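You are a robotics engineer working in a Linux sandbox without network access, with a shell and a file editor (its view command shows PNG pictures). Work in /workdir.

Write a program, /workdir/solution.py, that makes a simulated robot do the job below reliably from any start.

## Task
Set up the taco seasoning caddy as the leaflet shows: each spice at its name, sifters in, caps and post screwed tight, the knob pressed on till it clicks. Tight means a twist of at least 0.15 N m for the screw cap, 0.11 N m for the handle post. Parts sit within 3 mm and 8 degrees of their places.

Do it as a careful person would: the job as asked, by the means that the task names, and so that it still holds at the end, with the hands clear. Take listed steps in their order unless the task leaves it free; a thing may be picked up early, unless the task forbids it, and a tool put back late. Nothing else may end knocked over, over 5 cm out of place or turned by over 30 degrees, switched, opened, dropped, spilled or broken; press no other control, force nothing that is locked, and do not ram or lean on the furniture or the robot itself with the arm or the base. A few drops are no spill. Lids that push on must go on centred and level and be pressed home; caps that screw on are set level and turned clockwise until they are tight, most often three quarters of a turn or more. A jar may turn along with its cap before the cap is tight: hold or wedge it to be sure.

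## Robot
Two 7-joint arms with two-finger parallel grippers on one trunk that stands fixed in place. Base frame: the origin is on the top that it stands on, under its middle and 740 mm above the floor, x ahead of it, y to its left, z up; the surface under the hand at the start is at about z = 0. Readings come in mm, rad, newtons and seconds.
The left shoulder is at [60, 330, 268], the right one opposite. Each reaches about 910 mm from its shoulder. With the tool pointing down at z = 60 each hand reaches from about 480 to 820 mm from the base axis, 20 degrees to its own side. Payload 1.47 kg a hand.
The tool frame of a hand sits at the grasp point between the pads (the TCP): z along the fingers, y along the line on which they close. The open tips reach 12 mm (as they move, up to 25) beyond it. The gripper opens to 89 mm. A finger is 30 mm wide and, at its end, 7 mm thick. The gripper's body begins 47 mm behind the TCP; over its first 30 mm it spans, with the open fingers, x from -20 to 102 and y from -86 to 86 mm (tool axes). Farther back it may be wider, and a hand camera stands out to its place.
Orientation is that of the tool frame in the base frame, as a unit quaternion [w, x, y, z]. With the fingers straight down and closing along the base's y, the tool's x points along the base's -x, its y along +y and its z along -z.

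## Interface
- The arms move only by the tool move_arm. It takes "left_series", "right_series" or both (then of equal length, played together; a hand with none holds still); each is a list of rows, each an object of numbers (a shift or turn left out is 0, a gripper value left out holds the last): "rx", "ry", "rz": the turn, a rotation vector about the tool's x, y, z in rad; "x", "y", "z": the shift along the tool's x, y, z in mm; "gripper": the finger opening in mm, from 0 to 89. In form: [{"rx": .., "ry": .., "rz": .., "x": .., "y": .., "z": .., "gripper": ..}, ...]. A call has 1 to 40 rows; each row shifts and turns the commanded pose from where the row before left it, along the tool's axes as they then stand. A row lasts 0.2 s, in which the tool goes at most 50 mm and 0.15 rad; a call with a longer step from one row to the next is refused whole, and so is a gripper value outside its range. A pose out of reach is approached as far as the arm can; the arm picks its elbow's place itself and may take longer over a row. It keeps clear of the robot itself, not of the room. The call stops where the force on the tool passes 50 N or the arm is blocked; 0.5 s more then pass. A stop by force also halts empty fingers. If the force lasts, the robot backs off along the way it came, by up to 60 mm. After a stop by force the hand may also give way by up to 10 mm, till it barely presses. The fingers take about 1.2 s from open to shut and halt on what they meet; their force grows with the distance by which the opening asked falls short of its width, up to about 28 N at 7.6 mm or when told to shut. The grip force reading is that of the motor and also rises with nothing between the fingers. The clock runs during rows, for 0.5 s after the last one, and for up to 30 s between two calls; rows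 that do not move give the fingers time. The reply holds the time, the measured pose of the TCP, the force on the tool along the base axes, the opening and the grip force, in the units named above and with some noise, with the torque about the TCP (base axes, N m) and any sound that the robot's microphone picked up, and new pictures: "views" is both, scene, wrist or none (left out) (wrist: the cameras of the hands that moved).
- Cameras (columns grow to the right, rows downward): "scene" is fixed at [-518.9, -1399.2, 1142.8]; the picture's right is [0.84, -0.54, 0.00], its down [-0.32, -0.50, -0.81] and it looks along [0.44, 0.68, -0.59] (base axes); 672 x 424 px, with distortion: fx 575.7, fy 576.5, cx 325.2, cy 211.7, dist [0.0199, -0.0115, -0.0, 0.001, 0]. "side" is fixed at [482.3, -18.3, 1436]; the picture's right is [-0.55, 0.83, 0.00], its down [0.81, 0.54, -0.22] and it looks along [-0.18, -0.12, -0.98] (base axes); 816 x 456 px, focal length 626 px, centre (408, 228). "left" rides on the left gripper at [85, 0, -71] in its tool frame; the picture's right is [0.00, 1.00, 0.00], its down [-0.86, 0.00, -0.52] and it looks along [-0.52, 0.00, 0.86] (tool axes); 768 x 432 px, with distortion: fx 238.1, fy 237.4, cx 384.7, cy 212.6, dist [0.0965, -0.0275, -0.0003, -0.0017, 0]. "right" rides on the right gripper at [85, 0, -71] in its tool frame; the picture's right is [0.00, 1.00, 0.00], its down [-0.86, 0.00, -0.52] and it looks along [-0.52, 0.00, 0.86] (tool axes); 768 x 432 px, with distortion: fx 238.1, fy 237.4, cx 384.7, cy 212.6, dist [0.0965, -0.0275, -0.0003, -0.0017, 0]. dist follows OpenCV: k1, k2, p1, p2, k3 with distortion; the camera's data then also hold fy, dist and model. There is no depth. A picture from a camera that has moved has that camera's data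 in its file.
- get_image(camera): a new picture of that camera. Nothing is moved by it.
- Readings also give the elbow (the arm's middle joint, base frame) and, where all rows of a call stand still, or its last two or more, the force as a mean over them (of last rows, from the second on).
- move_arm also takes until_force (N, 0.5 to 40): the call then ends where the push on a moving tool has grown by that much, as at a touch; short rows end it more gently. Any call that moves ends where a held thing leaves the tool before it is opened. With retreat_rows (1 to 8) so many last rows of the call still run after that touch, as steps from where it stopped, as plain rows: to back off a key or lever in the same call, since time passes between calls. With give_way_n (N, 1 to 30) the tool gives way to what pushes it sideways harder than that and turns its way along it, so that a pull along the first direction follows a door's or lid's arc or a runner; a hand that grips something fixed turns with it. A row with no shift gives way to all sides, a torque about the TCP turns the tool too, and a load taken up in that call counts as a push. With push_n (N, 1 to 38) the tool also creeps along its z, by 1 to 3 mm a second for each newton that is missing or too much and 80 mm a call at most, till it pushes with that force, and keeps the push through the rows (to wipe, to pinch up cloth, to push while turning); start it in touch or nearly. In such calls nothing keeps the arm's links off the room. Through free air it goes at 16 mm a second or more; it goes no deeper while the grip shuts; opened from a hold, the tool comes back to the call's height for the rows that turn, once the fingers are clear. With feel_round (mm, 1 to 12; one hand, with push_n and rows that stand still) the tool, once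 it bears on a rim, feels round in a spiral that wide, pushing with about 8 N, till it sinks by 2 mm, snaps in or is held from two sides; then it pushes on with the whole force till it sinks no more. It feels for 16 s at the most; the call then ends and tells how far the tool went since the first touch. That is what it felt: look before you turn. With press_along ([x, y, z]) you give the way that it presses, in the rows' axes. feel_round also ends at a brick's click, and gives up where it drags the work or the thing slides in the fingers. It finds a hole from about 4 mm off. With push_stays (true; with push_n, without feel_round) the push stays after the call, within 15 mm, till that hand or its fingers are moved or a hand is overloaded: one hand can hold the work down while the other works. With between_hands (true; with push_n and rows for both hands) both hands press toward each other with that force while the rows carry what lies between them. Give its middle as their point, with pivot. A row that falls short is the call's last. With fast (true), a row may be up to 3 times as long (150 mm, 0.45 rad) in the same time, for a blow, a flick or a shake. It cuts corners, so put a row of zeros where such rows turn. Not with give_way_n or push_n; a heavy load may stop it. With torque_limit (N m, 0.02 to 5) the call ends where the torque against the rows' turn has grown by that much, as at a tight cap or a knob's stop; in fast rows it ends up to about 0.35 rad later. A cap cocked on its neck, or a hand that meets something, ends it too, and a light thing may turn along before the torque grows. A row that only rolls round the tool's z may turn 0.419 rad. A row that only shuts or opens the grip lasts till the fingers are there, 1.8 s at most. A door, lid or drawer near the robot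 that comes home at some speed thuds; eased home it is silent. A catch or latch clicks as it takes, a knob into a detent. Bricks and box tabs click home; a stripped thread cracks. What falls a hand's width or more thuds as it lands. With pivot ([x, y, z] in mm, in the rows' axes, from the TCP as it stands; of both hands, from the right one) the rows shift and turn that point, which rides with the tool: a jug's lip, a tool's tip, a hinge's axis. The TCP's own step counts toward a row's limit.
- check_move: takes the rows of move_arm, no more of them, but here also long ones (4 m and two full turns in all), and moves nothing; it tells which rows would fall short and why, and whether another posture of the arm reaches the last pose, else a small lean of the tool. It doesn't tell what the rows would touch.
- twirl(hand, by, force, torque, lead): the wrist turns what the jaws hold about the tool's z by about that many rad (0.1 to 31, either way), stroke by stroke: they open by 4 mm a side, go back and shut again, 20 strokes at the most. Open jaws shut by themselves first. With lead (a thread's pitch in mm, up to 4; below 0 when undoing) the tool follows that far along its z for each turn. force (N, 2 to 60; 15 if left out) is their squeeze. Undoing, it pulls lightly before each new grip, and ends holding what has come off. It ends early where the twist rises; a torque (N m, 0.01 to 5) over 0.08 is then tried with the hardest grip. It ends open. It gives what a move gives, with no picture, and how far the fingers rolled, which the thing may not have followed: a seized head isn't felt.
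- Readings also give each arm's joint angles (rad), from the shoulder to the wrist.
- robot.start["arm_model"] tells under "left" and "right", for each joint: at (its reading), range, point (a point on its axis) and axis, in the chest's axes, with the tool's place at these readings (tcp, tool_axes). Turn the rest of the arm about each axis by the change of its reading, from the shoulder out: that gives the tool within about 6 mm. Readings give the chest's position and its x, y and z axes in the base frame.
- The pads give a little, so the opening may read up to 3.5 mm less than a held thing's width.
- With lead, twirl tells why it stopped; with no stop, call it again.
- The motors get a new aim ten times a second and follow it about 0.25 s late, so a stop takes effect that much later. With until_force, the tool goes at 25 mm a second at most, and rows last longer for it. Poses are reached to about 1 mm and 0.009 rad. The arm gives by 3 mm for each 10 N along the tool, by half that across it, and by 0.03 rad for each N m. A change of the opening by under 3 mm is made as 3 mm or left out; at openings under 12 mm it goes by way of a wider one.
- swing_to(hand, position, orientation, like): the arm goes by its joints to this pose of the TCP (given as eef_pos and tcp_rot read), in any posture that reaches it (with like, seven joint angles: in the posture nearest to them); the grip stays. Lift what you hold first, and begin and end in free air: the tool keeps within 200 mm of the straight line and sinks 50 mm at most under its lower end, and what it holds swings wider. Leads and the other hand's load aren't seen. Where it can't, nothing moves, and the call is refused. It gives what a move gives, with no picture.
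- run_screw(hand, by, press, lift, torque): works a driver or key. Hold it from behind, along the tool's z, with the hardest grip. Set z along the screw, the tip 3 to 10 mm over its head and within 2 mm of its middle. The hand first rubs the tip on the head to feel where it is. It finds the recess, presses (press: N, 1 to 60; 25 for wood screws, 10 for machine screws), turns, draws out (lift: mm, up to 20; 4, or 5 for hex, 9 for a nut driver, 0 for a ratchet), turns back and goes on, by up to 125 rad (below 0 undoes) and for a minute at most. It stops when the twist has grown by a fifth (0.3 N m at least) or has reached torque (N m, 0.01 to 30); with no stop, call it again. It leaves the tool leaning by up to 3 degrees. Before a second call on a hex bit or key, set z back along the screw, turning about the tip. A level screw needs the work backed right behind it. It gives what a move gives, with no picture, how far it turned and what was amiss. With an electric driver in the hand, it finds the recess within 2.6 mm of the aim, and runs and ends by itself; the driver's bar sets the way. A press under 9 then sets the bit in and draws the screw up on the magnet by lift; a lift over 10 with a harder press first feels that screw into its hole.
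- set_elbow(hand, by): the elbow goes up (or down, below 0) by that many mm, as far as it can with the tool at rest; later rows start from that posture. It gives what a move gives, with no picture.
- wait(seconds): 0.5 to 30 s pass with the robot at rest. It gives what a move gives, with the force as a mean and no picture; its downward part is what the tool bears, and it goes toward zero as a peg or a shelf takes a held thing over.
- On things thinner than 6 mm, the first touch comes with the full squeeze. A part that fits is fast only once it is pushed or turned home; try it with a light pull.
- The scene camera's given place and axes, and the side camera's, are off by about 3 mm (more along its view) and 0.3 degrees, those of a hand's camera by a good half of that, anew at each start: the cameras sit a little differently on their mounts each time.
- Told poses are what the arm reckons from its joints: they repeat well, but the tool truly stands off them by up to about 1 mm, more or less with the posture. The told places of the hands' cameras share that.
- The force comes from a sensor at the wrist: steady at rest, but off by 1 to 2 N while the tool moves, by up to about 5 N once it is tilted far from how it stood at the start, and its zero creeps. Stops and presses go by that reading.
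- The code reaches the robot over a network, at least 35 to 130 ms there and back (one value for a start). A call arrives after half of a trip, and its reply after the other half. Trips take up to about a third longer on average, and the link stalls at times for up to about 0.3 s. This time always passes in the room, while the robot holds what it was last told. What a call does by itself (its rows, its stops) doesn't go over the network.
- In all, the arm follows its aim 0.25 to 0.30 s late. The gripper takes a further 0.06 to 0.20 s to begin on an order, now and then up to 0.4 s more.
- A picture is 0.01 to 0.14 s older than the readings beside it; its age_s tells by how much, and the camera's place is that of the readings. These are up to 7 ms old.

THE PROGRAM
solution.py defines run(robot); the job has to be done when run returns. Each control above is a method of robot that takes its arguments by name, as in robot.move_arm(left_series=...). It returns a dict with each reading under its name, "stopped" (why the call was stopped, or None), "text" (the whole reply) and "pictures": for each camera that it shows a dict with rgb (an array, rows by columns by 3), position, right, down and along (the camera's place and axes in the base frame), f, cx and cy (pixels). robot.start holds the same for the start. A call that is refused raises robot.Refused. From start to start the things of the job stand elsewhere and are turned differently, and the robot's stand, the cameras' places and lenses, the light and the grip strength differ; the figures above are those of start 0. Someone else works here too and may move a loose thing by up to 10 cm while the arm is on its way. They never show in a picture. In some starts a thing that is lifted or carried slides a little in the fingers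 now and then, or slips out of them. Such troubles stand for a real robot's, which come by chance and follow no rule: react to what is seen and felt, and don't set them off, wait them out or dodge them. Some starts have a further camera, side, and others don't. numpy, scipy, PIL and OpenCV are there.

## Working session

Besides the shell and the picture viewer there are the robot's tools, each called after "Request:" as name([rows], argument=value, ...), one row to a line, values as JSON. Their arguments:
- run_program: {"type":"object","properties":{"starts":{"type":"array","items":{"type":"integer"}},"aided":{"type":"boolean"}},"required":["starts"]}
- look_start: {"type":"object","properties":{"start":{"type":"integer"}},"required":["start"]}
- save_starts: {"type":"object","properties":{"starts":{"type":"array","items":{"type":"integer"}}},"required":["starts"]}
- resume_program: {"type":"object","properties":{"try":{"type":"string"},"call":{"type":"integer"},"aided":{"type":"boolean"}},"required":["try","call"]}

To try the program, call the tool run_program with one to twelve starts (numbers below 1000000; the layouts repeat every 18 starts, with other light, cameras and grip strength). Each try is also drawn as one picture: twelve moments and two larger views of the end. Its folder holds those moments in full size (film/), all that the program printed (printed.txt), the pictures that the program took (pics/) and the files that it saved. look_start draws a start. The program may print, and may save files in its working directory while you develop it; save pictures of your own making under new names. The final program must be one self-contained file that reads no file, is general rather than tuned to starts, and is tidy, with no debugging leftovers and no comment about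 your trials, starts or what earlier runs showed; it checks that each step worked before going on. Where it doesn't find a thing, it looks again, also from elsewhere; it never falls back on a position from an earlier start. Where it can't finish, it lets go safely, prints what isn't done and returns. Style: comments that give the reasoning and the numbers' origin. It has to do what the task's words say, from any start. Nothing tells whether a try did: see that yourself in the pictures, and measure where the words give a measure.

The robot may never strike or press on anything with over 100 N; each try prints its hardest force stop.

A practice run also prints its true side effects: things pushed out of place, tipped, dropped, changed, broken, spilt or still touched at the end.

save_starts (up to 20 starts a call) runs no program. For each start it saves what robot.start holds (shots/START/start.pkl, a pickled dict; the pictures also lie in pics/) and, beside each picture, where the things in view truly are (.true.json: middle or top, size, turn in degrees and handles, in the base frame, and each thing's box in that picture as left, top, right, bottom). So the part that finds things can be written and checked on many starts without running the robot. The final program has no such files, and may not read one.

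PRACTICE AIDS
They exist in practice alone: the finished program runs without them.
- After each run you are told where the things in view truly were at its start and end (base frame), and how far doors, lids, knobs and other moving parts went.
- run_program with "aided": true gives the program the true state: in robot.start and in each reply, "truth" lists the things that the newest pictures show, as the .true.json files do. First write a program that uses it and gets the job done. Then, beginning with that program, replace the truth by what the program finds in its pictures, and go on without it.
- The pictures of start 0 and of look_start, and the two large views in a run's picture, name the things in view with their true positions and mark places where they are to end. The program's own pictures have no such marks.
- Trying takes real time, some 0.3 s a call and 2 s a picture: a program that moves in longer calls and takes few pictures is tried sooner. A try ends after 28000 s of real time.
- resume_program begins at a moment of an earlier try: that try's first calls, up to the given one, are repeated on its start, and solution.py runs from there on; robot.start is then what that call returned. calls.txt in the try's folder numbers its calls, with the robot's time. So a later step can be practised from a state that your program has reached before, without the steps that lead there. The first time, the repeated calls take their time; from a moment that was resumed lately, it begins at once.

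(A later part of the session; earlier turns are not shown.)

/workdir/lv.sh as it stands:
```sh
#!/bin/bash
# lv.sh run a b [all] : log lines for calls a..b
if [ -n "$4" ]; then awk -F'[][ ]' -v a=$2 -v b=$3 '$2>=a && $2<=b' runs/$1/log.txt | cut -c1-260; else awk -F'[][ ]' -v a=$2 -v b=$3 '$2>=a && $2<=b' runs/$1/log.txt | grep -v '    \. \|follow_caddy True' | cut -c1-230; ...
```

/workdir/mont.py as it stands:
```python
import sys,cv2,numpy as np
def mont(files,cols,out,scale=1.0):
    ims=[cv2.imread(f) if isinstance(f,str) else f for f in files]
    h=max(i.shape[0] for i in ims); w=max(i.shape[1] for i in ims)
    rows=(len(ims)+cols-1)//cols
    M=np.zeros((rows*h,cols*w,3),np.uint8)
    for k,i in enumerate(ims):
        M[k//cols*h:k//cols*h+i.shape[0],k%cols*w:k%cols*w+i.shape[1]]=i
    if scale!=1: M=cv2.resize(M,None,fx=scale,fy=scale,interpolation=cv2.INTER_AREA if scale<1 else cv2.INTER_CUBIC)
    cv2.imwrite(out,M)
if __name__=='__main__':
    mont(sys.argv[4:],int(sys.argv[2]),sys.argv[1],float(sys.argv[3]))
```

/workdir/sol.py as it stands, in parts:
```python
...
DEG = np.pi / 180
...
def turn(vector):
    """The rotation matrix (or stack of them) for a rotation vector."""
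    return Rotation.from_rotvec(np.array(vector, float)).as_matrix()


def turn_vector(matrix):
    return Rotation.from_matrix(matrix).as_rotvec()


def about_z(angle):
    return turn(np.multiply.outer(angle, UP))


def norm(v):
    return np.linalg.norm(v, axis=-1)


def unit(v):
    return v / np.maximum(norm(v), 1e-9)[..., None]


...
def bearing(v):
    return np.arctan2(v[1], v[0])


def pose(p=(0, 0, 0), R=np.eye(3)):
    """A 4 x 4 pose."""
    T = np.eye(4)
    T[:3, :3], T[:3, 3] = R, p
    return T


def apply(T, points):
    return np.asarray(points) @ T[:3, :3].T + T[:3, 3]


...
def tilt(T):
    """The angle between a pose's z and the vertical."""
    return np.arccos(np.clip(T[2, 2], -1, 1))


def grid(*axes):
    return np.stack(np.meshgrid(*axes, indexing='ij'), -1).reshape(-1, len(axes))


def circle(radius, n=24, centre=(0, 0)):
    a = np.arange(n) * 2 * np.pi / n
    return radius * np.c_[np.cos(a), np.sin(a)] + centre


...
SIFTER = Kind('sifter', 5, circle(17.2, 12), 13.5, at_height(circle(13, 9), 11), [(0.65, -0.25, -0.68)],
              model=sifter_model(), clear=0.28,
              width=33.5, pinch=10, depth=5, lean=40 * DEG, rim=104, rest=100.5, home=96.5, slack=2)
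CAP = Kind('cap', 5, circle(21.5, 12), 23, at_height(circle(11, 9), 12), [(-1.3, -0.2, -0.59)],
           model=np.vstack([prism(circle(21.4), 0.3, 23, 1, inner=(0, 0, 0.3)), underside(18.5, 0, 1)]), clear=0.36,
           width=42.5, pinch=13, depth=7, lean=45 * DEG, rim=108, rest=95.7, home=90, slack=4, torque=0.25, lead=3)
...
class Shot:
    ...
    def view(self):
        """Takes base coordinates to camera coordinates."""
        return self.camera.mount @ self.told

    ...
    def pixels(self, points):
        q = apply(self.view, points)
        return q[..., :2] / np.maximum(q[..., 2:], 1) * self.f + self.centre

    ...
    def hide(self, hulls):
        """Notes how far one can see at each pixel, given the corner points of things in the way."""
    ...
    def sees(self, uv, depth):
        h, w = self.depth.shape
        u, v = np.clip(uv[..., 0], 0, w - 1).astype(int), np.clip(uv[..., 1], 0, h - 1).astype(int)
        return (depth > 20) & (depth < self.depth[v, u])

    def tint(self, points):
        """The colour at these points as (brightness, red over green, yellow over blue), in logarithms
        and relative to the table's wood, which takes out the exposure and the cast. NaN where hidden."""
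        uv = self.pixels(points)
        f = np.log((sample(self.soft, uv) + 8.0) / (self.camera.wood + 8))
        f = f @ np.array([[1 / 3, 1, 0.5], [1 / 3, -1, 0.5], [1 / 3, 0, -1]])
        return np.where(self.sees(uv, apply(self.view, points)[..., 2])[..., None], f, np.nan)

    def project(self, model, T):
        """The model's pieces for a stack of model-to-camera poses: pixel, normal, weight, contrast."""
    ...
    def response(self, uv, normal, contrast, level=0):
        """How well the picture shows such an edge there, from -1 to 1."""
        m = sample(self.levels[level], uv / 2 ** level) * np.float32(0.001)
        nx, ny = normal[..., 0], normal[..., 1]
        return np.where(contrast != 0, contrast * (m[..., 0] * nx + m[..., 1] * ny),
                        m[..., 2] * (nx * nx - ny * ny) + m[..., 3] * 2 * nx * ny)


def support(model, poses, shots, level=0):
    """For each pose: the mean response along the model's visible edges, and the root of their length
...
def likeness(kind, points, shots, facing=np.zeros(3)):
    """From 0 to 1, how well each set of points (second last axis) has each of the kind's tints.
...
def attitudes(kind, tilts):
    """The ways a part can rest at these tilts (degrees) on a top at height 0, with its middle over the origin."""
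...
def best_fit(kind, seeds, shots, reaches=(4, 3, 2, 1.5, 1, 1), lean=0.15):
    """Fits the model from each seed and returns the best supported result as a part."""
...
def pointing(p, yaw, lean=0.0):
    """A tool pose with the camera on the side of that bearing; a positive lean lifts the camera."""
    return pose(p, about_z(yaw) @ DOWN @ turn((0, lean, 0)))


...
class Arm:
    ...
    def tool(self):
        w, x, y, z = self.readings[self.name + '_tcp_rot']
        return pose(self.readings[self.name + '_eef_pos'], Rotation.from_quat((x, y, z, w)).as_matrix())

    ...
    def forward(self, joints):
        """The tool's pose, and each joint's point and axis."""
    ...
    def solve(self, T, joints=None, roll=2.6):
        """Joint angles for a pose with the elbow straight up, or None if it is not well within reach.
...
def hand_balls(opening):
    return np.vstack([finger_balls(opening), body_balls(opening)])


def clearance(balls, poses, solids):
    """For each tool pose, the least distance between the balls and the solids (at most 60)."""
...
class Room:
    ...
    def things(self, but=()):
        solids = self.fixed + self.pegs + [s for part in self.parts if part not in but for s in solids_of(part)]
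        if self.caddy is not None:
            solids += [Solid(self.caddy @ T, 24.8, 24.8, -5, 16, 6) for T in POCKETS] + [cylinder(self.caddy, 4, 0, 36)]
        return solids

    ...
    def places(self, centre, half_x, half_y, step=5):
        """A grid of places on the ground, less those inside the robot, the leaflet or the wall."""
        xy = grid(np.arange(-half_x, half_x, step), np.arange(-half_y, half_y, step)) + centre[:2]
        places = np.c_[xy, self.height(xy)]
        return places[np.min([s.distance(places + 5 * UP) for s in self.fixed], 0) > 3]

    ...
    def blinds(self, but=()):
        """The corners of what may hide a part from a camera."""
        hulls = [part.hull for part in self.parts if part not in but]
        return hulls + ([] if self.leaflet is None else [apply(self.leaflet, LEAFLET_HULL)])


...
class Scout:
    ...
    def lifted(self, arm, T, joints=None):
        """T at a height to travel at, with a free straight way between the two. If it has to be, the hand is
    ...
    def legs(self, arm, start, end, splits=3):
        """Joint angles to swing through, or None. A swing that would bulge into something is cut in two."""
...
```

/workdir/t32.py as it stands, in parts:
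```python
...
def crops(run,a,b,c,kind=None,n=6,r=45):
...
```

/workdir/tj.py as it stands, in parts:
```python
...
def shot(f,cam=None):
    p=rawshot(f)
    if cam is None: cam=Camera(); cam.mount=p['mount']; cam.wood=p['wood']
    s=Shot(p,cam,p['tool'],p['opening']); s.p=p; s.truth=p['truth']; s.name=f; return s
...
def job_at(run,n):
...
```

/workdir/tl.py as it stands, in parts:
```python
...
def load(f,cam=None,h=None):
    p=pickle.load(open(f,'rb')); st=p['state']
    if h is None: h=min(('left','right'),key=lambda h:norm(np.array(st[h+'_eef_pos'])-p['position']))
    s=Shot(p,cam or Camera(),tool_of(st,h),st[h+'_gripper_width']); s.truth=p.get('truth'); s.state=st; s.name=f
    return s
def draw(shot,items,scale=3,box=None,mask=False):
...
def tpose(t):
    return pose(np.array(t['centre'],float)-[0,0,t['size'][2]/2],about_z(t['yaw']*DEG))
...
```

```bash
cd /workdir; cat t32.py; cat tl.py | head -60; grep -v '    \. \|follow_caddy True' runs/020_start3010/log.txt | tail -40 | cut -c1-220
```

```text
from tj import *
def crops(run,a,b,c,kind=None,n=6,r=45):
    job,p=job_at(run,b); c=np.array(c,float)
    shots=[shot(f) for f in sorted(glob.glob(run+'/s[0-9]*.pkl')) if a<int(f[-8:-4])<=b]
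    items=[]
    for s in shots: s.hide(job.room.blinds([q for q in job.room.parts if norm(q.centre-c)<15]))
    tr=min((t for s in shots for t in s.truth or []),key=lambda t:norm(c-t['centre'])); print({k:tr[k] for k in ('name','centre','tilt','yaw')})
    if kind:
        pl=job.room.places(c,25,25); f=sorted([q for t in ((0,),(90,67),(22,45),(180,157,135)) for q in search(kind,pl,shots,t)],key=lambda q:-q.rating)[:3]
        for q in f: print('  ',q.centre.round(),round(tilt(q.T)/DEG),round(q.quality,2),round(q.rating,1),q.tints(shots).round(2))
        items=[(kind.model,f[0].T)] if f else []
    ss=sorted([s for s in shots if s.sees(s.pixels(c),100)],key=lambda s:norm(s.eye-c))[:n]
    return np.hstack([cv2.resize(draw(s,items,5,(c,r)),(260,260)) for s in ss]+[np.zeros((260,260,3),np.uint8)]*(n-len(ss)))
if __name__=='__main__':
    cv2.imwrite('tmp/a.png',np.vstack([crops('runs/020_start3010',458,522,(590,-233,17),SIFTER),crops('runs/020_start3008',700,794,(9,-224,7),SIFTER,r=90),crops('runs/020_start3008',700,794,(51,-159,21),SHAKER,r=90),crops('runs/020_start3005',1200,1323,(567,-298,11),POST,r=110)]))
# offline test helpers
import pickle, glob, time, sys
from sol import *
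from mont import mont
RUNS=sorted(glob.glob('/workdir/runs/013_start*'))
def tool_of(st,h):
    q=st[h+'_tcp_rot']; return pose(st[h+'_eef_pos'],Rotation.from_quat([*q[1:],q[0]]).as_matrix())
def load(f,cam=None,h=None):
    p=pickle.load(open(f,'rb')); st=p['state']
    if h is None: h=min(('left','right'),key=lambda h:norm(np.array(st[h+'_eef_pos'])-p['position']))
    s=Shot(p,cam or Camera(),tool_of(st,h),st[h+'_gripper_width']); s.truth=p.get('truth'); s.state=st; s.name=f
    return s
def draw(shot,items,scale=3,box=None,mask=False):
    im=cv2.resize(shot.rgb[:,:,::-1],None,fx=scale,fy=scale,interpolation=cv2.INTER_CUBIC)
    im=np.uint8(255*(im/255.)**0.7)
    if mask:
        m=cv2.resize(np.uint8(shot.depth<5000),None,fx=scale,fy=scale,interpolation=cv2.INTER_NEAREST)
        im[cv2.morphologyEx(m,cv2.MORPH_GRADIENT,np.ones((2,2)))>0]=(255,0,255)
    for model,T in items:
        uv,n,w,c=shot.project(model,(shot.view@T)[None]); r=shot.response(uv,n,c)[0]
        for p,ww,rr in zip(uv[0],w[0],r):
            if ww>0: cv2.circle(im,tuple((((p+.5)*scale-.5)*16).astype(int)),20,(0,255,0) if rr>0.3 else (255,0,0) if rr>0 else (0,0,255),-1,cv2.LINE_AA,4)
    if box is not None:
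        c,r=box; u,v=(shot.pixels(c)*scale).astype(int); r=int(r*scale*238/apply(shot.view,c)[2])
        im=cv2.getRectSubPix(im,(2*r,2*r),(float(u),float(v)))
    return im
np.set_printoptions(suppress=True,linewidth=200)
KIND={'shaker':'jar','insert':'sifter','cap':'cap','post':'post'}
def kind_of(t): return KIND[t['name'].split()[-1]]
def tpose(t):
    return pose(np.array(t['centre'],float)-[0,0,t['size'][2]/2],about_z(t['yaw']*DEG))
def cam_of(run,h):
    c=Camera(); c.mount=pickle.load(open('/workdir/tmp/cal.pkl','rb'))[run[-3:],h][0]; return c
KD=dict(jar=SHAKER,sifter=SIFTER,cap=CAP,post=POST,knob=KNOB)
[431 804s] check_hold foot [ 0.4 -0.  28.6] q 0.23 err [0.5 2.2 1.7] sifter tilt 0 
[433 807s] insert sifter foot at [0.3 0.1 0.3] 
[438 813s] seat inspect new sifter off [-0.7 -0.8 -1.3] tilt 0.3 q 0.64 rating 11.5 n 2 err [-0.2  0.6 -0. ] sifter tilt 0
[444 826s] choose == sifter of GARLIC: sifter [ 562.7 -162.3    9.1] right at [ 564.5 -168.2   31.3] yaw -65 slant 42 play 14 straight False 
[448 832s] refit sifter [ 561.6 -164.4    6.8] tilt 180.0 q 0.43 last 0.38 err [ 0.6 -0.4 -0.2] sifter tilt 180 
[451 836s] refit sifter [ 562.1 -165.     6.8] tilt 180.0 q 0.39 last 0.07 err [ 1.1 -1.  -0.2] sifter tilt 180 
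[452 838s] take_hold sifter foot [ 7.5  0.  14.9] lean 144.9 
[454 839s] check_hold foot [ 6.7 -0.  13.7] q 0.30 err [ 1.3 -0.6  1.7] sifter tilt 180 
[458 852s] TROUBLE in advance the sifter was set down for a better grasp
the sifter was set down for a better grasp; looking again
[477 874s] seat look_again new sifter off [ 0.7  0.3 -4. ] tilt 1.1 q 0.09 rating 0.9 n 2 err [ 73.8 -21.7   0.3] sifter tilt 0
[477 874s] take_stock cap[384,-163,18]/2/r16 cap[385,-88,19]/2/r16 cap[473,-75,19]/1/r15 cap[473,-176,19]/2/r14 cap[374,-292,15]/13/r13 knob[472,-339,12]/10/r9. (26.7s)
[477 874s] choose NONE 
[522 959s] take_stock . (65.0s)
[522 959s] choose NONE 
[522 959s] TROUBLE in advance no sifter is to be found or grasped
no sifter is to be found or grasped; looking again
[543 1015s] seat look_again new sifter off [ 0.5  1.9 -4.8] tilt 1.4 q 0.17 rating 2.0 n 2 err [ 72.1 -20.8  -0.5] sifter tilt 0
[543 1015s] take_stock post[439,442,76]/1/r14. (24.7s)
[543 1015s] choose NONE 
[588 1100s] take_stock . (63.9s)
[588 1100s] choose NONE 
[588 1100s] TROUBLE in advance no sifter is to be found or grasped
no sifter is to be found or grasped; looking again
[609 1158s] seat look_again new sifter off [-0.5 -0.6 -3.7] tilt 0.4 q 0.09 rating 1.0 n 2 err [ 73.1 -22.8   0.6] sifter tilt 0
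[609 1158s] take_stock cap[385,-163,19]/2/r18 cap[385,-88,19]/1/r16 cap[473,-75,19]/2/r15 cap[473,-176,19]/2/r14 cap[374,-291,13]/10/r12 knob[472,-339,11]/4/r8. (36.6s)
[609 1158s] choose NONE 
[654 1250s] take_stock . (66.4s)
[654 1250s] choose NONE 
[654 1250s] TROUBLE in advance no sifter is to be found or grasped
no sifter is to be found or grasped; looking again
[675 1308s] seat look_again new sifter off [0.5 1.5 0.9] tilt 0.4 q 0.17 rating 2.0 n 2 err [ 72.3 -21.1   5.2] sifter tilt 0
[675 1308s] take_stock post[439,441,75]/1/r15. (25.7s)
[675 1308s] choose NONE 
[720 1394s] take_stock . (65.7s)
[720 1394s] choose NONE 
[720 1394s] TROUBLE in advance no sifter is to be found or grasped
Stopped: no sifter is to be found or grasped
Not done: cap of CHILLI, cap of PAPRIKA, cap of CUMIN, sifter of GARLIC, cap of GARLIC, cap of OREGANO, post, knob
[724 1431s] END cpu 724 real 2353 pics 293 MB 303
```

```bash
cd /workdir; cat > t33.py <<'E'
from t32 import *
import sys
a=crops('runs/020_start3010',458,477,(590,-233,17),SIFTER,r=35)
b=crops('runs/020_start3010',477,522,(590,-233,17),SIFTER,r=35)
cv2.imwrite('tmp/a.png',np.vstack([a,b]))
for f in sorted(glob.glob('runs/020_start3010/s0[45]*.pkl')):
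    n=int(f[-8:-4])
    if 458<n<545:
        p=pickle.load(open(f,'rb')); t=[t for t in p['truth'] or [] if 'sifter' in t['name'] and t['centre'][2]<50]
        if t: print(n,[(x['centre'],x['tilt'],x['yaw']) for x in t])
E
python3 t33.py
```

```text
{'name': 'sifter insert', 'centre': [590.0, -233.0, 17.0], 'tilt': 95, 'yaw': -116.0}
   [ 590. -231.   17.] 65 0.24 4.3 [0.48]
   [ 593. -237.   18.] 132 0.19 4.1 [0.42]
   [ 591. -233.   16.] 48 0.24 4.0 [0.44]
{'name': 'sifter insert', 'centre': [590.0, -233.0, 17.0], 'tilt': 95, 'yaw': -116.0}
   [ 591. -231.   16.] 97 0.25 7.1 [0.58]
   [ 590. -228.   16.] 136 0.19 5.9 [0.44]
   [ 588. -225.   16.] 50 0.25 5.7 [0.46]
461 [([590.0, -233.0, 17.0], 95, -116.0)]
465 [([590.0, -233.0, 17.0], 95, -116.0)]
467 [([590.0, -233.0, 17.0], 95, -116.0)]
469 [([590.0, -233.0, 17.0], 95, -116.0)]
471 [([590.0, -233.0, 17.0], 95, -116.0)]
473 [([590.0, -233.0, 17.0], 95, -116.0)]
475 [([590.0, -233.0, 17.0], 95, -116.0)]
477 [([590.0, -233.0, 17.0], 95, -116.0)]
479 [([590.0, -233.0, 17.0], 95, -116.0)]
481 [([590.0, -233.0, 17.0], 95, -116.0)]
483 [([590.0, -233.0, 17.0], 95, -116.0)]
485 [([590.0, -233.0, 17.0], 95, -116.0)]
487 [([590.0, -233.0, 17.0], 95, -116.0)]
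489 [([590.0, -233.0, 17.0], 95, -116.0)]
491 [([590.0, -233.0, 17.0], 95, -116.0)]
493 [([590.0, -233.0, 17.0], 95, -116.0)]
495 [([590.0, -233.0, 17.0], 95, -116.0)]
497 [([590.0, -233.0, 17.0], 95, -116.0)]
499 [([590.0, -233.0, 17.0], 95, -116.0)]
502 [([590.0, -233.0, 17.0], 95, -116.0)]
504 [([590.0, -233.0, 17.0], 95, -116.0)]
506 [([590.0, -233.0, 17.0], 95, -116.0)]
508 [([590.0, -233.0, 17.0], 95, -116.0)]
510 [([590.0, -233.0, 17.0], 95, -116.0)]
512 [([590.0, -233.0, 17.0], 95, -116.0)]
514 [([590.0, -233.0, 17.0], 95, -116.0)]
516 [([590.0, -233.0, 17.0], 95, -116.0)]
518 [([590.0, -233.0, 17.0], 95, -116.0)]
520 [([590.0, -233.0, 17.0], 95, -116.0)]
522 [([590.0, -233.0, 17.0], 95, -116.0)]
525 [([590.0, -233.0, 17.0], 95, -116.0)]
527 [([590.0, -233.0, 17.0], 95, -116.0)]
529 [([590.0, -233.0, 17.0], 95, -116.0)]
531 [([590.0, -233.0, 17.0], 95, -116.0)]
533 [([590.0, -233.0, 17.0], 95, -116.0)]
535 [([590.0, -233.0, 17.0], 95, -116.0)]
537 [([590.0, -233.0, 17.0], 95, -116.0)]
539 [([590.0, -233.0, 17.0], 95, -116.0)]
541 [([590.0, -233.0, 17.0], 95, -116.0)]
543 [([590.0, -233.0, 17.0], 95, -116.0)]
```

View /workdir/tmp/a.png

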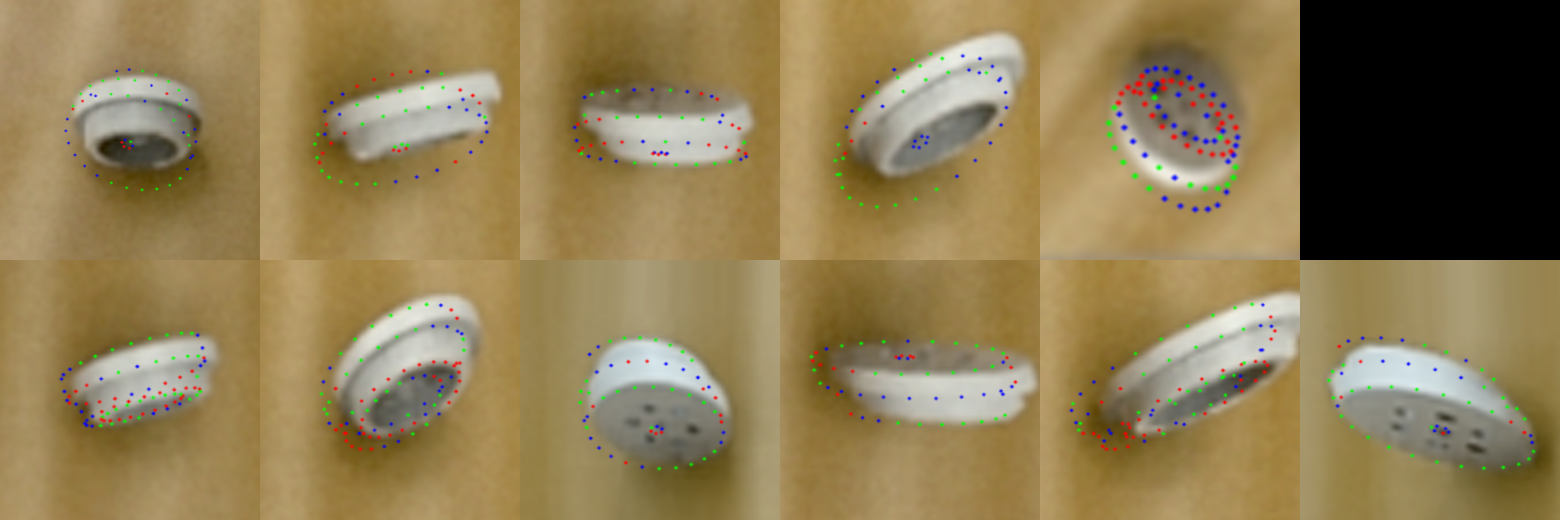

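```bash
cd /workdir; cat > t33.py <<'E'
from t32 import *
run='runs/020_start3010'; c=np.array((590,-233,17.)); ims=[]
for a,b in ((458,477),(477,522)):
    job,p=job_at(run,b)
    shots=[shot(f) for f in sorted(glob.glob(run+'/s[0-9]*.pkl')) if a<int(f[-8:-4])<=b]
    for s in shots: s.hide(job.room.blinds([q for q in job.room.parts if norm(q.centre-c)<15]))
    seeds=[]
    for yaw in range(0,360,10):
        R=about_z(yaw*DEG)@turn((0,95*DEG,0)); seeds.append(pose(c-R@SIFTER.middle,R))
    seeds=np.array(seeds); m,r=support(SIFTER.model,seeds,shots); i=m.argmax(); print(i*10,m[i],r[i], 'level1',np.prod(support(SIFTER.model,seeds[i:i+1],shots,1)))
    q=best_fit(SIFTER,seeds[i:i+1],shots); print(q.centre,tilt(q.T)/DEG,q.quality,q.rating)
    for s in shots:
        m,r=support(SIFTER.model,q.T[None],[s]); 
        if r[0]>0: print(s.name[-8:],round(norm(s.eye-c)),m.round(2),r.round(1), s.tint(c).round(2))
    ss=sorted([s for s in shots if s.sees(s.pixels(c),100)],key=lambda s:norm(s.eye-c))[:6]
    ims.append(np.hstack([cv2.resize(draw(s,[(SIFTER.model,q.T)],5,(c,35)),(260,260)) for s in ss]+[np.zeros((260,260,3),np.uint8)]*(6-len(ss))))
    pl=job.room.places(c,25,25); ways=attitudes(SIFTER,(90,67))
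    inside = np.c_[circle(SIFTER.radius / 2, 3), [apply(ways[0], SIFTER.middle)[2]] * 3]
    print((likeness(SIFTER, pl[:, None] + inside, shots).max(-1).reshape(10,10)*100).round())
cv2.imwrite('tmp/a.png',np.vstack(ims))
E
python3 t33.py
```

```text
240 0.14074675626053018 25.505837165091982 level1 4.789363849064165
[ 590.44906835 -233.4819924    18.44176715] 91.73597644868941 0.16583193265126636 2.5490715216350486
0461.pkl 226 [0.14] [11.6] [ 0.07 -0.24 -0.62]
0467.pkl 439 [0.2] [11.9] [ 0.24 -0.23 -0.62]
0469.pkl 390 [0.16] [11.4] [ 0.44 -0.24 -0.64]
0471.pkl 397 [0.19] [11.3] [ 0.63 -0.25 -0.65]
0477.pkl 583 [0.01] [11.2] [-0.06 -0.12 -0.46]
[[11. 10. 10.  9. 10. 13. 22. 16. 12. 12.]
 [10.  9.  8.  8. 17. 28. 29. 24. 11. 10.]
 [10.  9.  9. 12. 19. 34. 33. 29. 20. 10.]
 [ 8.  8.  8. 13. 31. 43. 40. 45. 40. 12.]
 [ 7.  7. 12. 27. 38. 49. 64. 51. 44. 22.]
 [ 9.  8. 12. 20. 40. 46. 58. 51. 43. 27.]
 [10.  9. 13. 19. 40. 47. 50. 57. 39. 30.]
 [10.  8. 13. 18. 34. 39. 46. 48. 34. 33.]
 [ 8.  7. 12. 15. 25. 30. 44. 39. 32. 32.]
 [ 7.  7. 10. 13. 16. 18. 26. 23. 23. 24.]]
90 0.17688843626165954 37.28196420169313 level1 9.29222952954351
[ 591.2018767  -231.56774019   15.83437484] 96.61136819768423 0.24318804280483078 6.898961961782474
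0479.pkl 509 [0.1] [16.1] [ 0.27 -0.22 -0.59]
0481.pkl 473 [0.25] [12.2] [ 0.55 -0.24 -0.64]
0487.pkl 386 [0.04] [14.6] [-0.15 -0.22 -0.57]
0489.pkl 331 [0.11] [13.1] [ 0.49 -0.26 -0.66]
0491.pkl 338 [0.13] [7.3] [nan nan nan]
0497.pkl 522 [0.44] [11.4] [-0.06 -0.15 -0.45]
0506.pkl 516 [0.35] [12.7] [ 0.69 -0.24 -0.71]
0516.pkl 395 [0.22] [11.3] [ 0.25 -0.18 -0.61]
0522.pkl 529 [0.38] [11.2] [ 0.22 -0.17 -0.57]
[[10.  9.  9. 10. 12. 19. 19. 13. 11.  9.]
 [ 8.  7.  8. 13. 19. 26. 26. 14.  8.  6.]
 [ 6.  7. 10. 18. 30. 32. 29. 25. 17.  7.]
 [ 8. 10. 17. 28. 41. 40. 41. 39. 20. 11.]
 [13. 17. 29. 39. 49. 60. 53. 45. 31. 15.]
 [19. 24. 30. 43. 57. 63. 55. 48. 32. 19.]
 [21. 25. 30. 43. 55. 59. 56. 48. 34. 22.]
 [18. 26. 31. 43. 48. 52. 57. 48. 35. 26.]
 [15. 21. 30. 36. 41. 43. 46. 38. 30. 25.]
 [13. 16. 24. 32. 34. 36. 40. 34. 30. 21.]]
```

View /workdir/tmp/a.png

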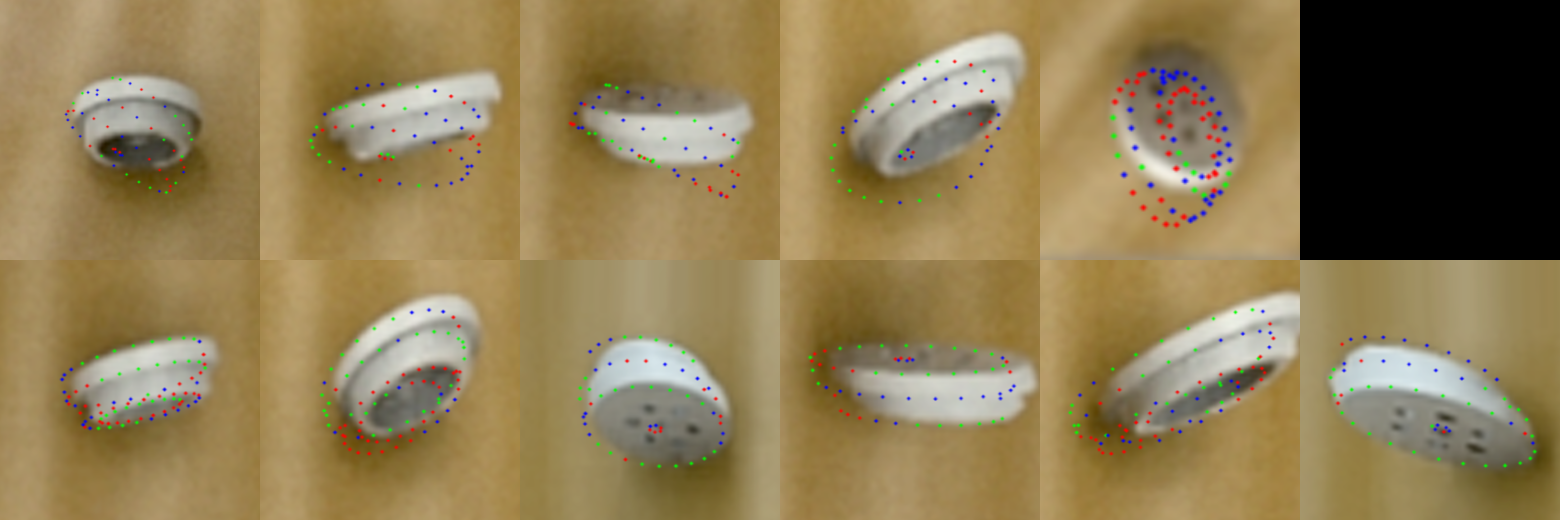

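```bash
cd /workdir; grep calibrate runs/020_start*/log.txt | cut -c1-150; cat > t34.py <<'E'
from t32 import *
def offs(s,model,T,R=5):
    uv,n,w,c=s.project(model,(s.view@T)[None]); uv,n,w,c=uv[0],n[0],w[0],c[0]
    if w.sum()<40: return None
    d=grid(*[np.arange(-R,R+.1,0.5)]*2)
    r=(s.response(uv[None]+d[:,None],n[None],c[None])*w).sum(1)/w.sum()
    return uv.mean(0),d[r.argmax()],r.max()
if __name__=='__main__':
  run=sys.argv[1]; a,b=int(sys.argv[2]),int(sys.argv[3])
  for f in sorted(glob.glob(run+'/s[0-9]*.pkl')):
    if not a<int(f[-8:-4])<=b: continue
    s=shot(f); out=[]
    for t in s.truth or []:
        if 'cap' in t['name'] and t['tilt']==0 and t['centre'][2]<30:
            o=offs(s,CAP.model,tpose(t))
            if o and o[2]>0.35: out.append(f"{(o[0]-s.centre).round().astype(int).tolist()}:{o[1].tolist()}")
    print(f[-8:-4],s.p['hand'][0],round(s.p['age_s'],2),' '.join(out).replace(', ',','))
  print({k:s.p[k] for k in ('f','fy','cx','cy','dist','model')})
E
python3 t34.py runs/020_start3010 458 522
```

```text
runs/020_start27/log.txt:[31 44s] calibrate right [344.91, 0.85] 36.07 q 0.58 [ 0.1 -0.9 -0.7] 
runs/020_start27/log.txt:[40 58s] calibrate left [345.04, 0.08] 35.86 q 0.55 [ 0.9 -0.3  2.3] 
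runs/020_start3001/log.txt:[31 44s] calibrate right [344.76, -100.35] 36.01 q 0.58 [ 0.   0.2 -1.1] 
runs/020_start3001/log.txt:[40 59s] calibrate left [346.08, -99.52] 36.25 q 0.55 [ 0.2 -0.5  0.8] 
runs/020_start3003/log.txt:[31 48s] calibrate right [344.35, 200.36] 36.00 q 0.57 [-0.2 -0.7  0.4] 
runs/020_start3003/log.txt:[40 64s] calibrate left [345.47, 199.23] 35.90 q 0.57 [ 0.4 -1.7 -0.5] 
runs/020_start3005/log.txt:[31 45s] calibrate right [345.3, -0.03] 35.87 q 0.57 [-2.1  0.9 -1.2] 
runs/020_start3005/log.txt:[40 60s] calibrate left [345.2, 0.83] 35.76 q 0.55 [ 0.1 -0.3  4.6] 
runs/020_start3008/log.txt:[31 44s] calibrate right [344.7, -0.27] 36.03 q 0.58 [ 0.6 -1.8 -1.3] 
runs/020_start3008/log.txt:[40 60s] calibrate left [345.48, 0.12] 36.08 q 0.56 [-0.2 -1.5  1.2] 
runs/020_start3010/log.txt:[31 45s] calibrate right [345.33, 101.06] 36.10 q 0.58 [ 0.2 -1.5  0.8] 
runs/020_start3010/log.txt:[40 60s] calibrate left [343.61, 100.92] 36.13 q 0.56 [ 0.  -0.7  1.7] 
runs/020_start3013/log.txt:[31 44s] calibrate right [295.64, 49.9] 35.89 q 0.58 [-1.1 -0.3 -1.5] 
runs/020_start3013/log.txt:[40 60s] calibrate left [294.94, 49.91] 36.15 q 0.54 [-0.1 -1.  -2.7] 
0461 r 0.12 [-146,-118]:[1.5,-0.5] [-174,-71]:[2.0,0.0] [-74,-117]:[1.5,-0.5] [-102,-50]:[2.0,-0.5]
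0465 r 0.12 
0467 r 0.11 
0469 r 0.12 [35,-162]:[2.0,-2.5] [35,-102]:[2.0,-2.0] [107,-173]:[2.5,-3.0] [106,-91]:[2.5,-2.5]
0471 r 0.11 [35,-42]:[1.0,-2.0] [35,19]:[1.0,-2.5] [108,-52]:[1.5,-2.5] [106,30]:[1.0,-2.0]
0473 r 0.1 [34,79]:[1.0,-1.5] [34,140]:[0.5,-2.0] [107,69]:[0.5,-1.0]
0475 r 0.1 [201,-19]:[-1.0,-1.5] [266,-20]:[-1.5,-1.5] [226,-102]:[-1.5,-1.5] [331,-102]:[-1.5,-1.5]
0477 r 0.13 [-2,100]:[0.5,-2.0] [-21,133]:[0.5,-2.5]
0479 r 0.12 
0481 r 0.12 [124,-41]:[1.5,-2.5] [124,19]:[1.5,-2.5] [196,-52]:[2.5,-2.5] [195,30]:[2.0,-2.5]
0483 r 0.11 [124,79]:[0.5,-1.5] [197,69]:[0.5,-2.0]
0485 r 0.12 
0487 r 0.12 
0489 r 0.11 [-54,-164]:[1.5,-1.5] [-54,-103]:[1.5,-1.0] [18,-174]:[1.5,-2.0] [17,-92]:[1.5,-1.0]
0491 r 0.13 [-55,-42]:[1.5,-1.0] [-55,19]:[1.5,-1.0] [17,-52]:[1.5,-1.0] [16,29]:[1.5,-1.5]
0493 r 0.11 [-55,78]:[1.5,-1.0] [-55,139]:[1.0,-2.0] [17,68]:[1.0,-1.0] [16,150]:[1.0,-2.0]
0495 r 0.12 [150,-220]:[-1.5,0.0]
0497 r 0.12 [161,30]:[-1.0,-2.0] [178,76]:[-0.5,-2.0]
0499 r 0.13 [-120,48]:[1.5,-1.5] [-163,64]:[1.5,-1.5]
0502 l 0.11 
0504 l 0.11 [-124,-186]:[0.5,2.0] [-196,-176]:[1.0,2.5]
0506 l 0.13 [-125,-65]:[1.0,2.5] [-125,-126]:[1.0,2.5] [-198,-55]:[1.5,2.5] [-197,-137]:[1.5,3.0]
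0508 l 0.11 
0510 l 0.1 
0512 l 0.13 
0514 l 0.12 [54,-188]:[1.0,0.5] [-19,-177]:[1.0,1.5]
0516 l 0.12 [54,-66]:[1.5,1.0] [53,-127]:[1.5,1.0] [-19,-55]:[2.0,1.5] [-18,-137]:[1.5,1.5]
0518 l 0.12 [-192,-126]:[4.0,0.0] [-290,-197]:[5.0,0.0] [-208,-45]:[3.5,-0.5] [-324,-115]:[5.0,-0.5]
0520 l 0.12 [161,-202]:[-1.0,1.5]
0522 l 0.12 [152,41]:[-2.0,-1.5] [164,87]:[-2.0,-1.5]
{'f': 238.1, 'fy': 237.4, 'cx': 384.7, 'cy': 212.6, 'dist': array([ 0.0965, -0.0275, -0.0003, -0.0017,  0.    ]), 'model': 'radial'}
```

```bash
cd /workdir; cat > t35.py <<'E'
from t34 import *
from scipy.optimize import least_squares
run=sys.argv[1]; a,b=int(sys.argv[2]),int(sys.argv[3])
obs={'left':[],'right':[]}
for f in sorted(glob.glob(run+'/s[0-9]*.pkl')):
    if not a<int(f[-8:-4])<=b: continue
    s=shot(f)
    for t in s.truth or []:
        if 'cap' in t['name'] and t['tilt']==0 and t['centre'][2]<30:
            o=offs(s,CAP.model,tpose(t))
            if o and o[2]>0.4: c=np.array(t['centre'],float); obs[s.p['hand']].append((s.told,c,s.pixels(c)+o[1],s.f,s.centre,f[-8:-4],s.p['mount']))
for h,ob in obs.items():
    if len(ob)<8: continue
    def res(x,world=False):
        M=pose(x[:3],turn(x[3:6])); out=[]
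        for told,c,uv,f,cen,_,_ in ob:
            q=apply(M@told,c+(x[6:9] if world else 0)); out.append(q[:2]/q[2]*f+cen-uv)
        return np.ravel(out)
    m=ob[-1][-1]; x0=np.r_[m[:3,3],turn_vector(m[:3,:3])]
    print(h,len(ob),'used',x0[:3].round(1),(x0[3:]/DEG).round(2),'rms',np.sqrt(np.mean(res(x0)**2)).round(2),'told rms',np.sqrt(np.mean(res(x0*0)**2)).round(2))
    r=least_squares(res,x0,loss='soft_l1'); print('  best',r.x[:3].round(1),(r.x[3:]/DEG).round(2),'rms',np.sqrt(np.mean(r.fun**2)).round(2))
    r=least_squares(res,np.r_[x0,0,0,0],args=(True,),loss='soft_l1'); print('  +world',r.x[:3].round(1),(r.x[3:6]/DEG).round(2),r.x[6:].round(1),'rms',np.sqrt(np.mean(r.fun**2)).round(2))
E
python3 t35.py runs/020_start3010 0 600; python3 t35.py runs/020_start3008 0 794
```

```text
left 155 used [ 0.  -0.7  1.7] [-0.21 -0.06 -0.04] rms 1.88 told rms 3.29
  best [ 0.2 -1.2  3.9] [-0.25  0.   -0.12] rms 1.28
  +world [-0.8  1.  -0.7] [ 0.    0.13 -0.23] [-1.9  1.2 -3.4] rms 0.81
right 230 used [ 0.2 -1.5  0.8] [-0.07  0.03  0.01] rms 1.76 told rms 2.36
  best [-0.1 -1.   1.4] [ 0.35  0.15 -0.08] rms 1.25
  +world [0.5 0.3 0.2] [ 0.38 -0.02  0.03] [ 1.   0.8 -1.6] rms 0.94
left 192 used [-0.2 -1.5  1.2] [-0.27  0.01 -0.04] rms 0.78 told rms 1.58
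  best [-0.7 -1.8  1.6] [-0.22  0.08 -0.19] rms 0.54
  +world [-0.7 -0.3 -0. ] [-0.07  0.05 -0.06] [ 0.5  0.5 -1.7] rms 0.36
right 433 used [ 0.6 -1.8 -1.3] [-0.09  0.11  0.06] rms 0.54 told rms 1.55
  best [ 0.  -0.9 -1.2] [0.14 0.12 0.06] rms 0.34
  +world [ 0.4 -1.  -1.7] [0.12 0.09 0.04] [-0.3 -0.  -0.4] rms 0.32
```

```bash
cd /workdir; cat > t36.py <<'E'
from tj import *
for run in ['020_start3010','020_start3008','020_start3005','020_start27','020_start3001','020_start3003','020_start3013']:
    d=[];ages=[]
    for f in sorted(glob.glob('runs/'+run+'/s0[0-4]*.pkl')):
        p=pickle.load(open(f,'rb')); d.append(apply(np.linalg.inv(p['tool']),p['position'])); ages.append(p['age_s'])
    d=np.array(d); print(run,np.median(d,0).round(2),d.std(0).round(2),np.abs(d-np.median(d,0)).max(0).round(2),'age',np.mean(ages).round(3),p['f'],p['fy'],p['cx'],p['cy'],p['dist'])
E
python3 t36.py; cat > t37.py <<'E'
from t34 import *
from scipy.optimize import least_squares
run=sys.argv[1]; a,b=int(sys.argv[2]),int(sys.argv[3])
obs={'left':[],'right':[]}; prev={}
for f in sorted(glob.glob(run+'/s[0-9]*.pkl')):
    if not a<int(f[-8:-4])<=b: continue
    s=shot(f); h=s.p['hand']; mv=unit(s.eye-prev.get(h,s.eye)); prev[h]=s.eye
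    for t in s.truth or []:
        if 'cap' in t['name'] and t['tilt']==0 and t['centre'][2]<30:
            o=offs(s,CAP.model,tpose(t))
            if o and o[2]>0.4: c=np.array(t['centre'],float); obs[h].append((s.told,c,s.pixels(c)+o[1],s.f,s.centre,mv,s.p['mount']))
for h,ob in obs.items():
    if len(ob)<8: continue
    def res(y,use):
        x=np.zeros(16); x[use]=y
        M=pose(x[:3],turn(x[3:6])); out=[]
        for told,c,uv,f,cen,mv,_ in ob:
            q=apply(M@told,c+x[6:9]+x[9]*mv); n=q[:2]/q[2]; r2=n@n
            out.append(n*(1+x[13]*r2+x[14]*r2**2)*f*(1+x[10])+cen+x[11:13]-uv)
        return np.ravel(out)
    for name,use in dict(mount=[*range(6)],lag=[*range(6),9],f=[*range(6),10],fc=[*range(6),10,11,12],fck=[*range(6),10,11,12,13,14],all=[*range(15)]).items():
        r=least_squares(res,np.zeros(len(use)),args=(use,),loss='soft_l1',x_scale='jac'); print(h,name,r.x[:3].round(1),(r.x[3:6]/DEG).round(2),r.x[6:].round(4),'rms',np.sqrt(np.mean(r.fun**2)).round(2))
E
python3 t37.py runs/020_start3010 0 600
```

```text
020_start3010 [ 84.93   0.23 -70.67] [0.42 0.39 0.47] [1.21 1.27 1.1 ] age 0.114 238.1 237.4 384.7 212.6 [ 0.0965 -0.0275 -0.0003 -0.0017  0.    ]
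020_start3008 [ 85.02  -0.31 -70.6 ] [0.27 0.31 0.39] [0.89 0.92 0.93] age 0.03 238.1 237.4 384.7 212.6 [ 0.0965 -0.0275 -0.0003 -0.0017  0.    ]
020_start3005 [ 84.81  -0.08 -70.89] [0.39 0.38 0.48] [1.09 1.11 1.47] age 0.036 238.1 237.4 384.7 212.6 [ 0.0965 -0.0275 -0.0003 -0.0017  0.    ]
020_start27 [ 84.97  -0.06 -70.74] [0.31 0.35 0.4 ] [0.9  0.94 0.97] age 0.035 238.1 237.4 384.7 212.6 [ 0.0965 -0.0275 -0.0003 -0.0017  0.    ]
020_start3001 [ 84.89  -0.03 -70.62] [0.4  0.37 0.41] [0.96 1.17 1.08] age 0.098 238.1 237.4 384.7 212.6 [ 0.0965 -0.0275 -0.0003 -0.0017  0.    ]
020_start3003 [ 85.19  -0.07 -70.31] [0.37 0.41 0.44] [1.   1.01 1.02] age 0.114 238.1 237.4 384.7 212.6 [ 0.0965 -0.0275 -0.0003 -0.0017  0.    ]
020_start3013 [ 85.03  -0.06 -70.73] [0.34 0.41 0.43] [0.9  0.96 0.9 ] age 0.031 238.1 237.4 384.7 212.6 [ 0.0965 -0.0275 -0.0003 -0.0017  0.    ]
left mount [ 0.2 -1.2  3.9] [-0.25  0.   -0.12] [] rms 1.28
left lag [ 0.6 -0.9  3.8] [-0.27 -0.05 -0.15] [0.5153] rms 1.24
left f [ 0.7 -1.4  0.6] [-0.31 -0.06 -0.13] [-0.0141] rms 1.08
left fc [ 1.5 -2.1  1.3] [-0.18 -0.06 -0.15] [-0.0117 -0.6851  1.3362] rms 1.08
left fck [ 1.6 -2.4  3.1] [-0.25 -0.13 -0.14] [-0.0114 -0.4856  1.1957  0.008  -0.0011] rms 1.02
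left all [ 0.4  1.1 -0.9] [-0.04  0.11 -0.3 ] [-2.0578  1.1336 -3.2836  0.5052  0.0003 -0.9913  0.1533 -0.0014  0.0003] rms 0.72
right mount [-0.1 -1.   1.4] [ 0.35  0.15 -0.08] [] rms 1.25
right lag [-0.1 -1.1  1.5] [ 0.37  0.14 -0.09] [-0.3316] rms 1.22
right f [-0.3 -0.8  0.7] [ 0.35  0.2  -0.12] [-0.0054] rms 1.17
right fc [-0.6 -0.6  0.4] [ 0.14  0.11 -0.08] [-0.0054  1.0324 -1.4273] rms 1.09
right fck [-0.8 -0.5  0.2] [ 0.16  0.2  -0.07] [-0.0013  0.7792 -1.4221 -0.0088  0.0019] rms 1.07
right all [-0.1  0.4 -0.5] [0.13 0.05 0.05] [ 0.781   0.7401 -1.2475  0.0649 -0.001   0.4849 -1.5601 -0.0047  0.0008] rms 0.83
```

```bash
cd /workdir; ./lv.sh 020_start3010 454 477 all | cut -c1-170; python3 - <<'E'
from tj import *
job,p=job_at('runs/020_start3010',461); arm=job.right
print(p['right'],p['position'],arm.tool.round(2))
point=arm.tool[:3,3]*(1,1,0)
away = point[:2] - arm.base
over = np.r_[arm.base + np.clip(norm(away), 260, 640) * unit(away), max(175, point[2] + 85)]
for a in (-55,55,0,110,-110):
    yaw=bearing(away)+a*DEG; T=pointing(over + about_z(yaw)[:, 0] * 25, yaw)
    print(a,T[:3,3].round(),arm.solve(T,roll=2.7) is not None,clearance(hand_balls(70),[T],job.room.things()))
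print(job.room.leaflet.round(2))
E
```

```text
[454 839s] check_hold foot [ 6.7 -0.  13.7] q 0.30 err [ 1.3 -0.6  1.7] sifter tilt 180 
[455 847s]    . r move_ 37  [594.8, -254.5, 47.0] F [0.5, 0.0, -0.6] w 33.9 j3,7 [0.991, -1.934] 
[456 849s]    . r move_ 7 {'until_force': 3} [595.7, -254.2, 27.2] F [0.4, -0.5, 0.1] w 33.9 j3,7 [0.965, -1.951] stopped in row 6 (right hand): TOUCH
[457 850s]    . r move_ 1  [595.8, -254.2, 27.2] F [0.5, 0.0, -0.6] w 42.9 j3,7 [0.965, -1.951] 
[458 852s]    . r move_ 4  [603.1, -299.2, 59.1] F [0.4, -0.2, -0.7] w 42.9 j3,7 [0.979, -1.957] 
[458 852s] TROUBLE in advance the sifter was set down for a better grasp
[459 853s]    . r move_ 1  [603.2, -299.1, 59.1] F [0.3, -0.2, -0.7] w 55.0 j3,7 [0.979, -1.957] 
[460 854s]    . r move_ 5  [602.6, -298.5, 119.2] F [0.5, 0.0, -0.5] w 55.0 j3,7 [1.045, -1.906] 
[462 856s]    . r move_ 3  [602.8, -298.6, 195.4] F [0.4, -0.2, -0.8] w 55.0 j3,7 [1.124, -1.838] 
[463 858s]    . r swing   [471.4, -462.4, 201.0] F [0.5, 0.1, -0.9] w 55.0 j3,7 [0.548, -2.253] 
[464 859s]    . r swing   [338.9, -627.4, 205.3] F [0.6, -0.2, -0.3] w 55.0 j3,7 [-0.003, -2.639] 
[466 861s]    . r swing   [339.8, -476.6, 205.6] F [0.7, 0.1, -0.4] w 55.0 j3,7 [-0.035, -2.47] 
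[468 864s]    . r swing   [340.2, -326.1, 205.7] F [0.6, 0.2, -0.5] w 55.0 j3,7 [-0.021, -2.157] 
[470 865s]    . r swing   [339.9, -176.4, 205.3] F [0.5, 0.2, -0.7] w 55.0 j3,7 [-0.016, -1.733] 
[472 867s]    . r swing   [339.8, -25.9, 205.3] F [0.6, 0.0, -0.3] w 55.0 j3,7 [0.01, -1.403] 
[473 867s] follow_caddy True [346.08, 102.62] 36.03 q 0.50 
[474 871s]    . r swing   [424.1, 141.7, 192.1] F [0.1, 0.1, -0.1] w 55.0 j3,7 [-0.024, 0.92] 
[476 874s]    . r swing   [390.8, 164.6, 192.2] F [0.7, 0.0, -0.2] w 55.0 j3,7 [0.044, -0.911] 
[477 874s] follow_caddy True [344.98, 101.1] 36.22 q 0.59 
[477 874s] seat look_again new sifter off [ 0.7  0.3 -4. ] tilt 1.1 q 0.09 rating 0.9 n 2 err [ 73.8 -21.7   0.3] sifter tilt 0
[477 874s] take_stock cap[384,-163,18]/2/r16 cap[385,-88,19]/2/r16 cap[473,-75,19]/1/r15 cap[473,-176,19]/2/r14 cap[374,-292,15]/13/r13 knob[472,-339,12]/10/r9. (26.7s)
[477 874s] choose NONE 
[0.9852 0.1709 0.0023] [ 604.6 -307.2  229.7] [[  -0.1     0.98   -0.14  602.6 ]
 [   0.57    0.17    0.8  -298.5 ]
 [   0.82    0.     -0.58  119.2 ]
 [   0.      0.      0.      1.  ]]
-55 [ 618. -318.  175.] True [38.61016992]
55 [ 616. -277.  175.] True [41.0736315]
0 [ 628. -297.  175.] True [-1.04788029]
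110 [ 593. -276.  175.] True [60.]
-110 [ 595. -322.  175.] True [60.]
[[  1.    -0.04   0.   525.82]
 [  0.04   1.     0.   129.14]
 [  0.     0.     1.     0.  ]
 [  0.     0.     0.     1.  ]]
```

```bash
cd /workdir; cat ed.py; python3 - <<'E'
from tj import *
job,p=job_at('runs/020_start3010',461); arm=job.right; sc=job.scout
point=arm.tool[:3,3]*(1,1,0)
away = point[:2] - arm.base
over = np.r_[arm.base + np.clip(norm(away), 260, 640) * unit(away), max(175, point[2] + 85)]
up=sc.lifted(arm,arm.aim,arm.joints); print('up',up[:3,3],arm.joints)
q=arm.solve(up,arm.joints,np.pi); print(q)
for a in (-55,55,110,-110):
    yaw=bearing(away)+a*DEG; T=pointing(over + about_z(yaw)[:, 0] * 25, yaw)
    o=sc.lifted(arm,T); e=arm.solve(o,roll=np.pi); print(a,o[:3,3].round(),e.round(2),sc.legs(arm,q,e) is not None)
    path = np.array([arm.forward(j)[0] for j in np.linspace(q, e, 25)])
    print(path[::3,2,3].round(),clearance(hand_balls(70),path[::3],job.room.things()).round())
E
```

```text
def sub(f,a,b,n=1):
    s=open('src/'+f).read(); assert s.count(a)>=1,(f,a); open('src/'+f,'w').write(s.replace(a,b,n))
def rep(f,a,b,new):
    s=open('src/'+f).read(); i=s.index(a); j=s.index(b,i+1) if b else len(s); open('src/'+f,'w').write(s[:i]+new+s[j:])
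up [ 602.6 -298.5  195. ] [-1.026  1.016  1.045  1.632  0.077  1.201 -1.906]
[-1.02221749  0.85233561  1.045       1.59299222  0.21545088  1.32061174 -1.89195948]
-55 [ 618. -318.  195.] [ 0.02  0.32  0.    1.73 -0.    1.1   0.92] False
[195. 160. 135. 121. 118. 125. 141. 165. 195.] [45. 42. 36. 32. 22. 17. 15. 22. 39.]
55 [ 616. -277.  195.] [ 0.09  0.32  0.    1.73 -0.    1.1  -0.92] False
[195. 160. 135. 121. 118. 125. 141. 165. 195.] [45. 40. 33. 30. 30. 34. 42. 47. 41.]
110 [ 593. -276.  195.] [ 0.1   0.24  0.    1.83 -0.    1.07 -1.88] True
[195. 159. 134. 121. 118. 126. 142. 166. 195.] [45. 42. 36. 36. 40. 47. 58. 60. 55.]
-110 [ 595. -322.  195.] [ 0.01  0.25  0.    1.83 -0.    1.07  1.88] True
[195. 159. 134. 121. 118. 126. 142. 166. 195.] [45. 43. 39. 30. 30. 40. 60. 59. 55.]
```

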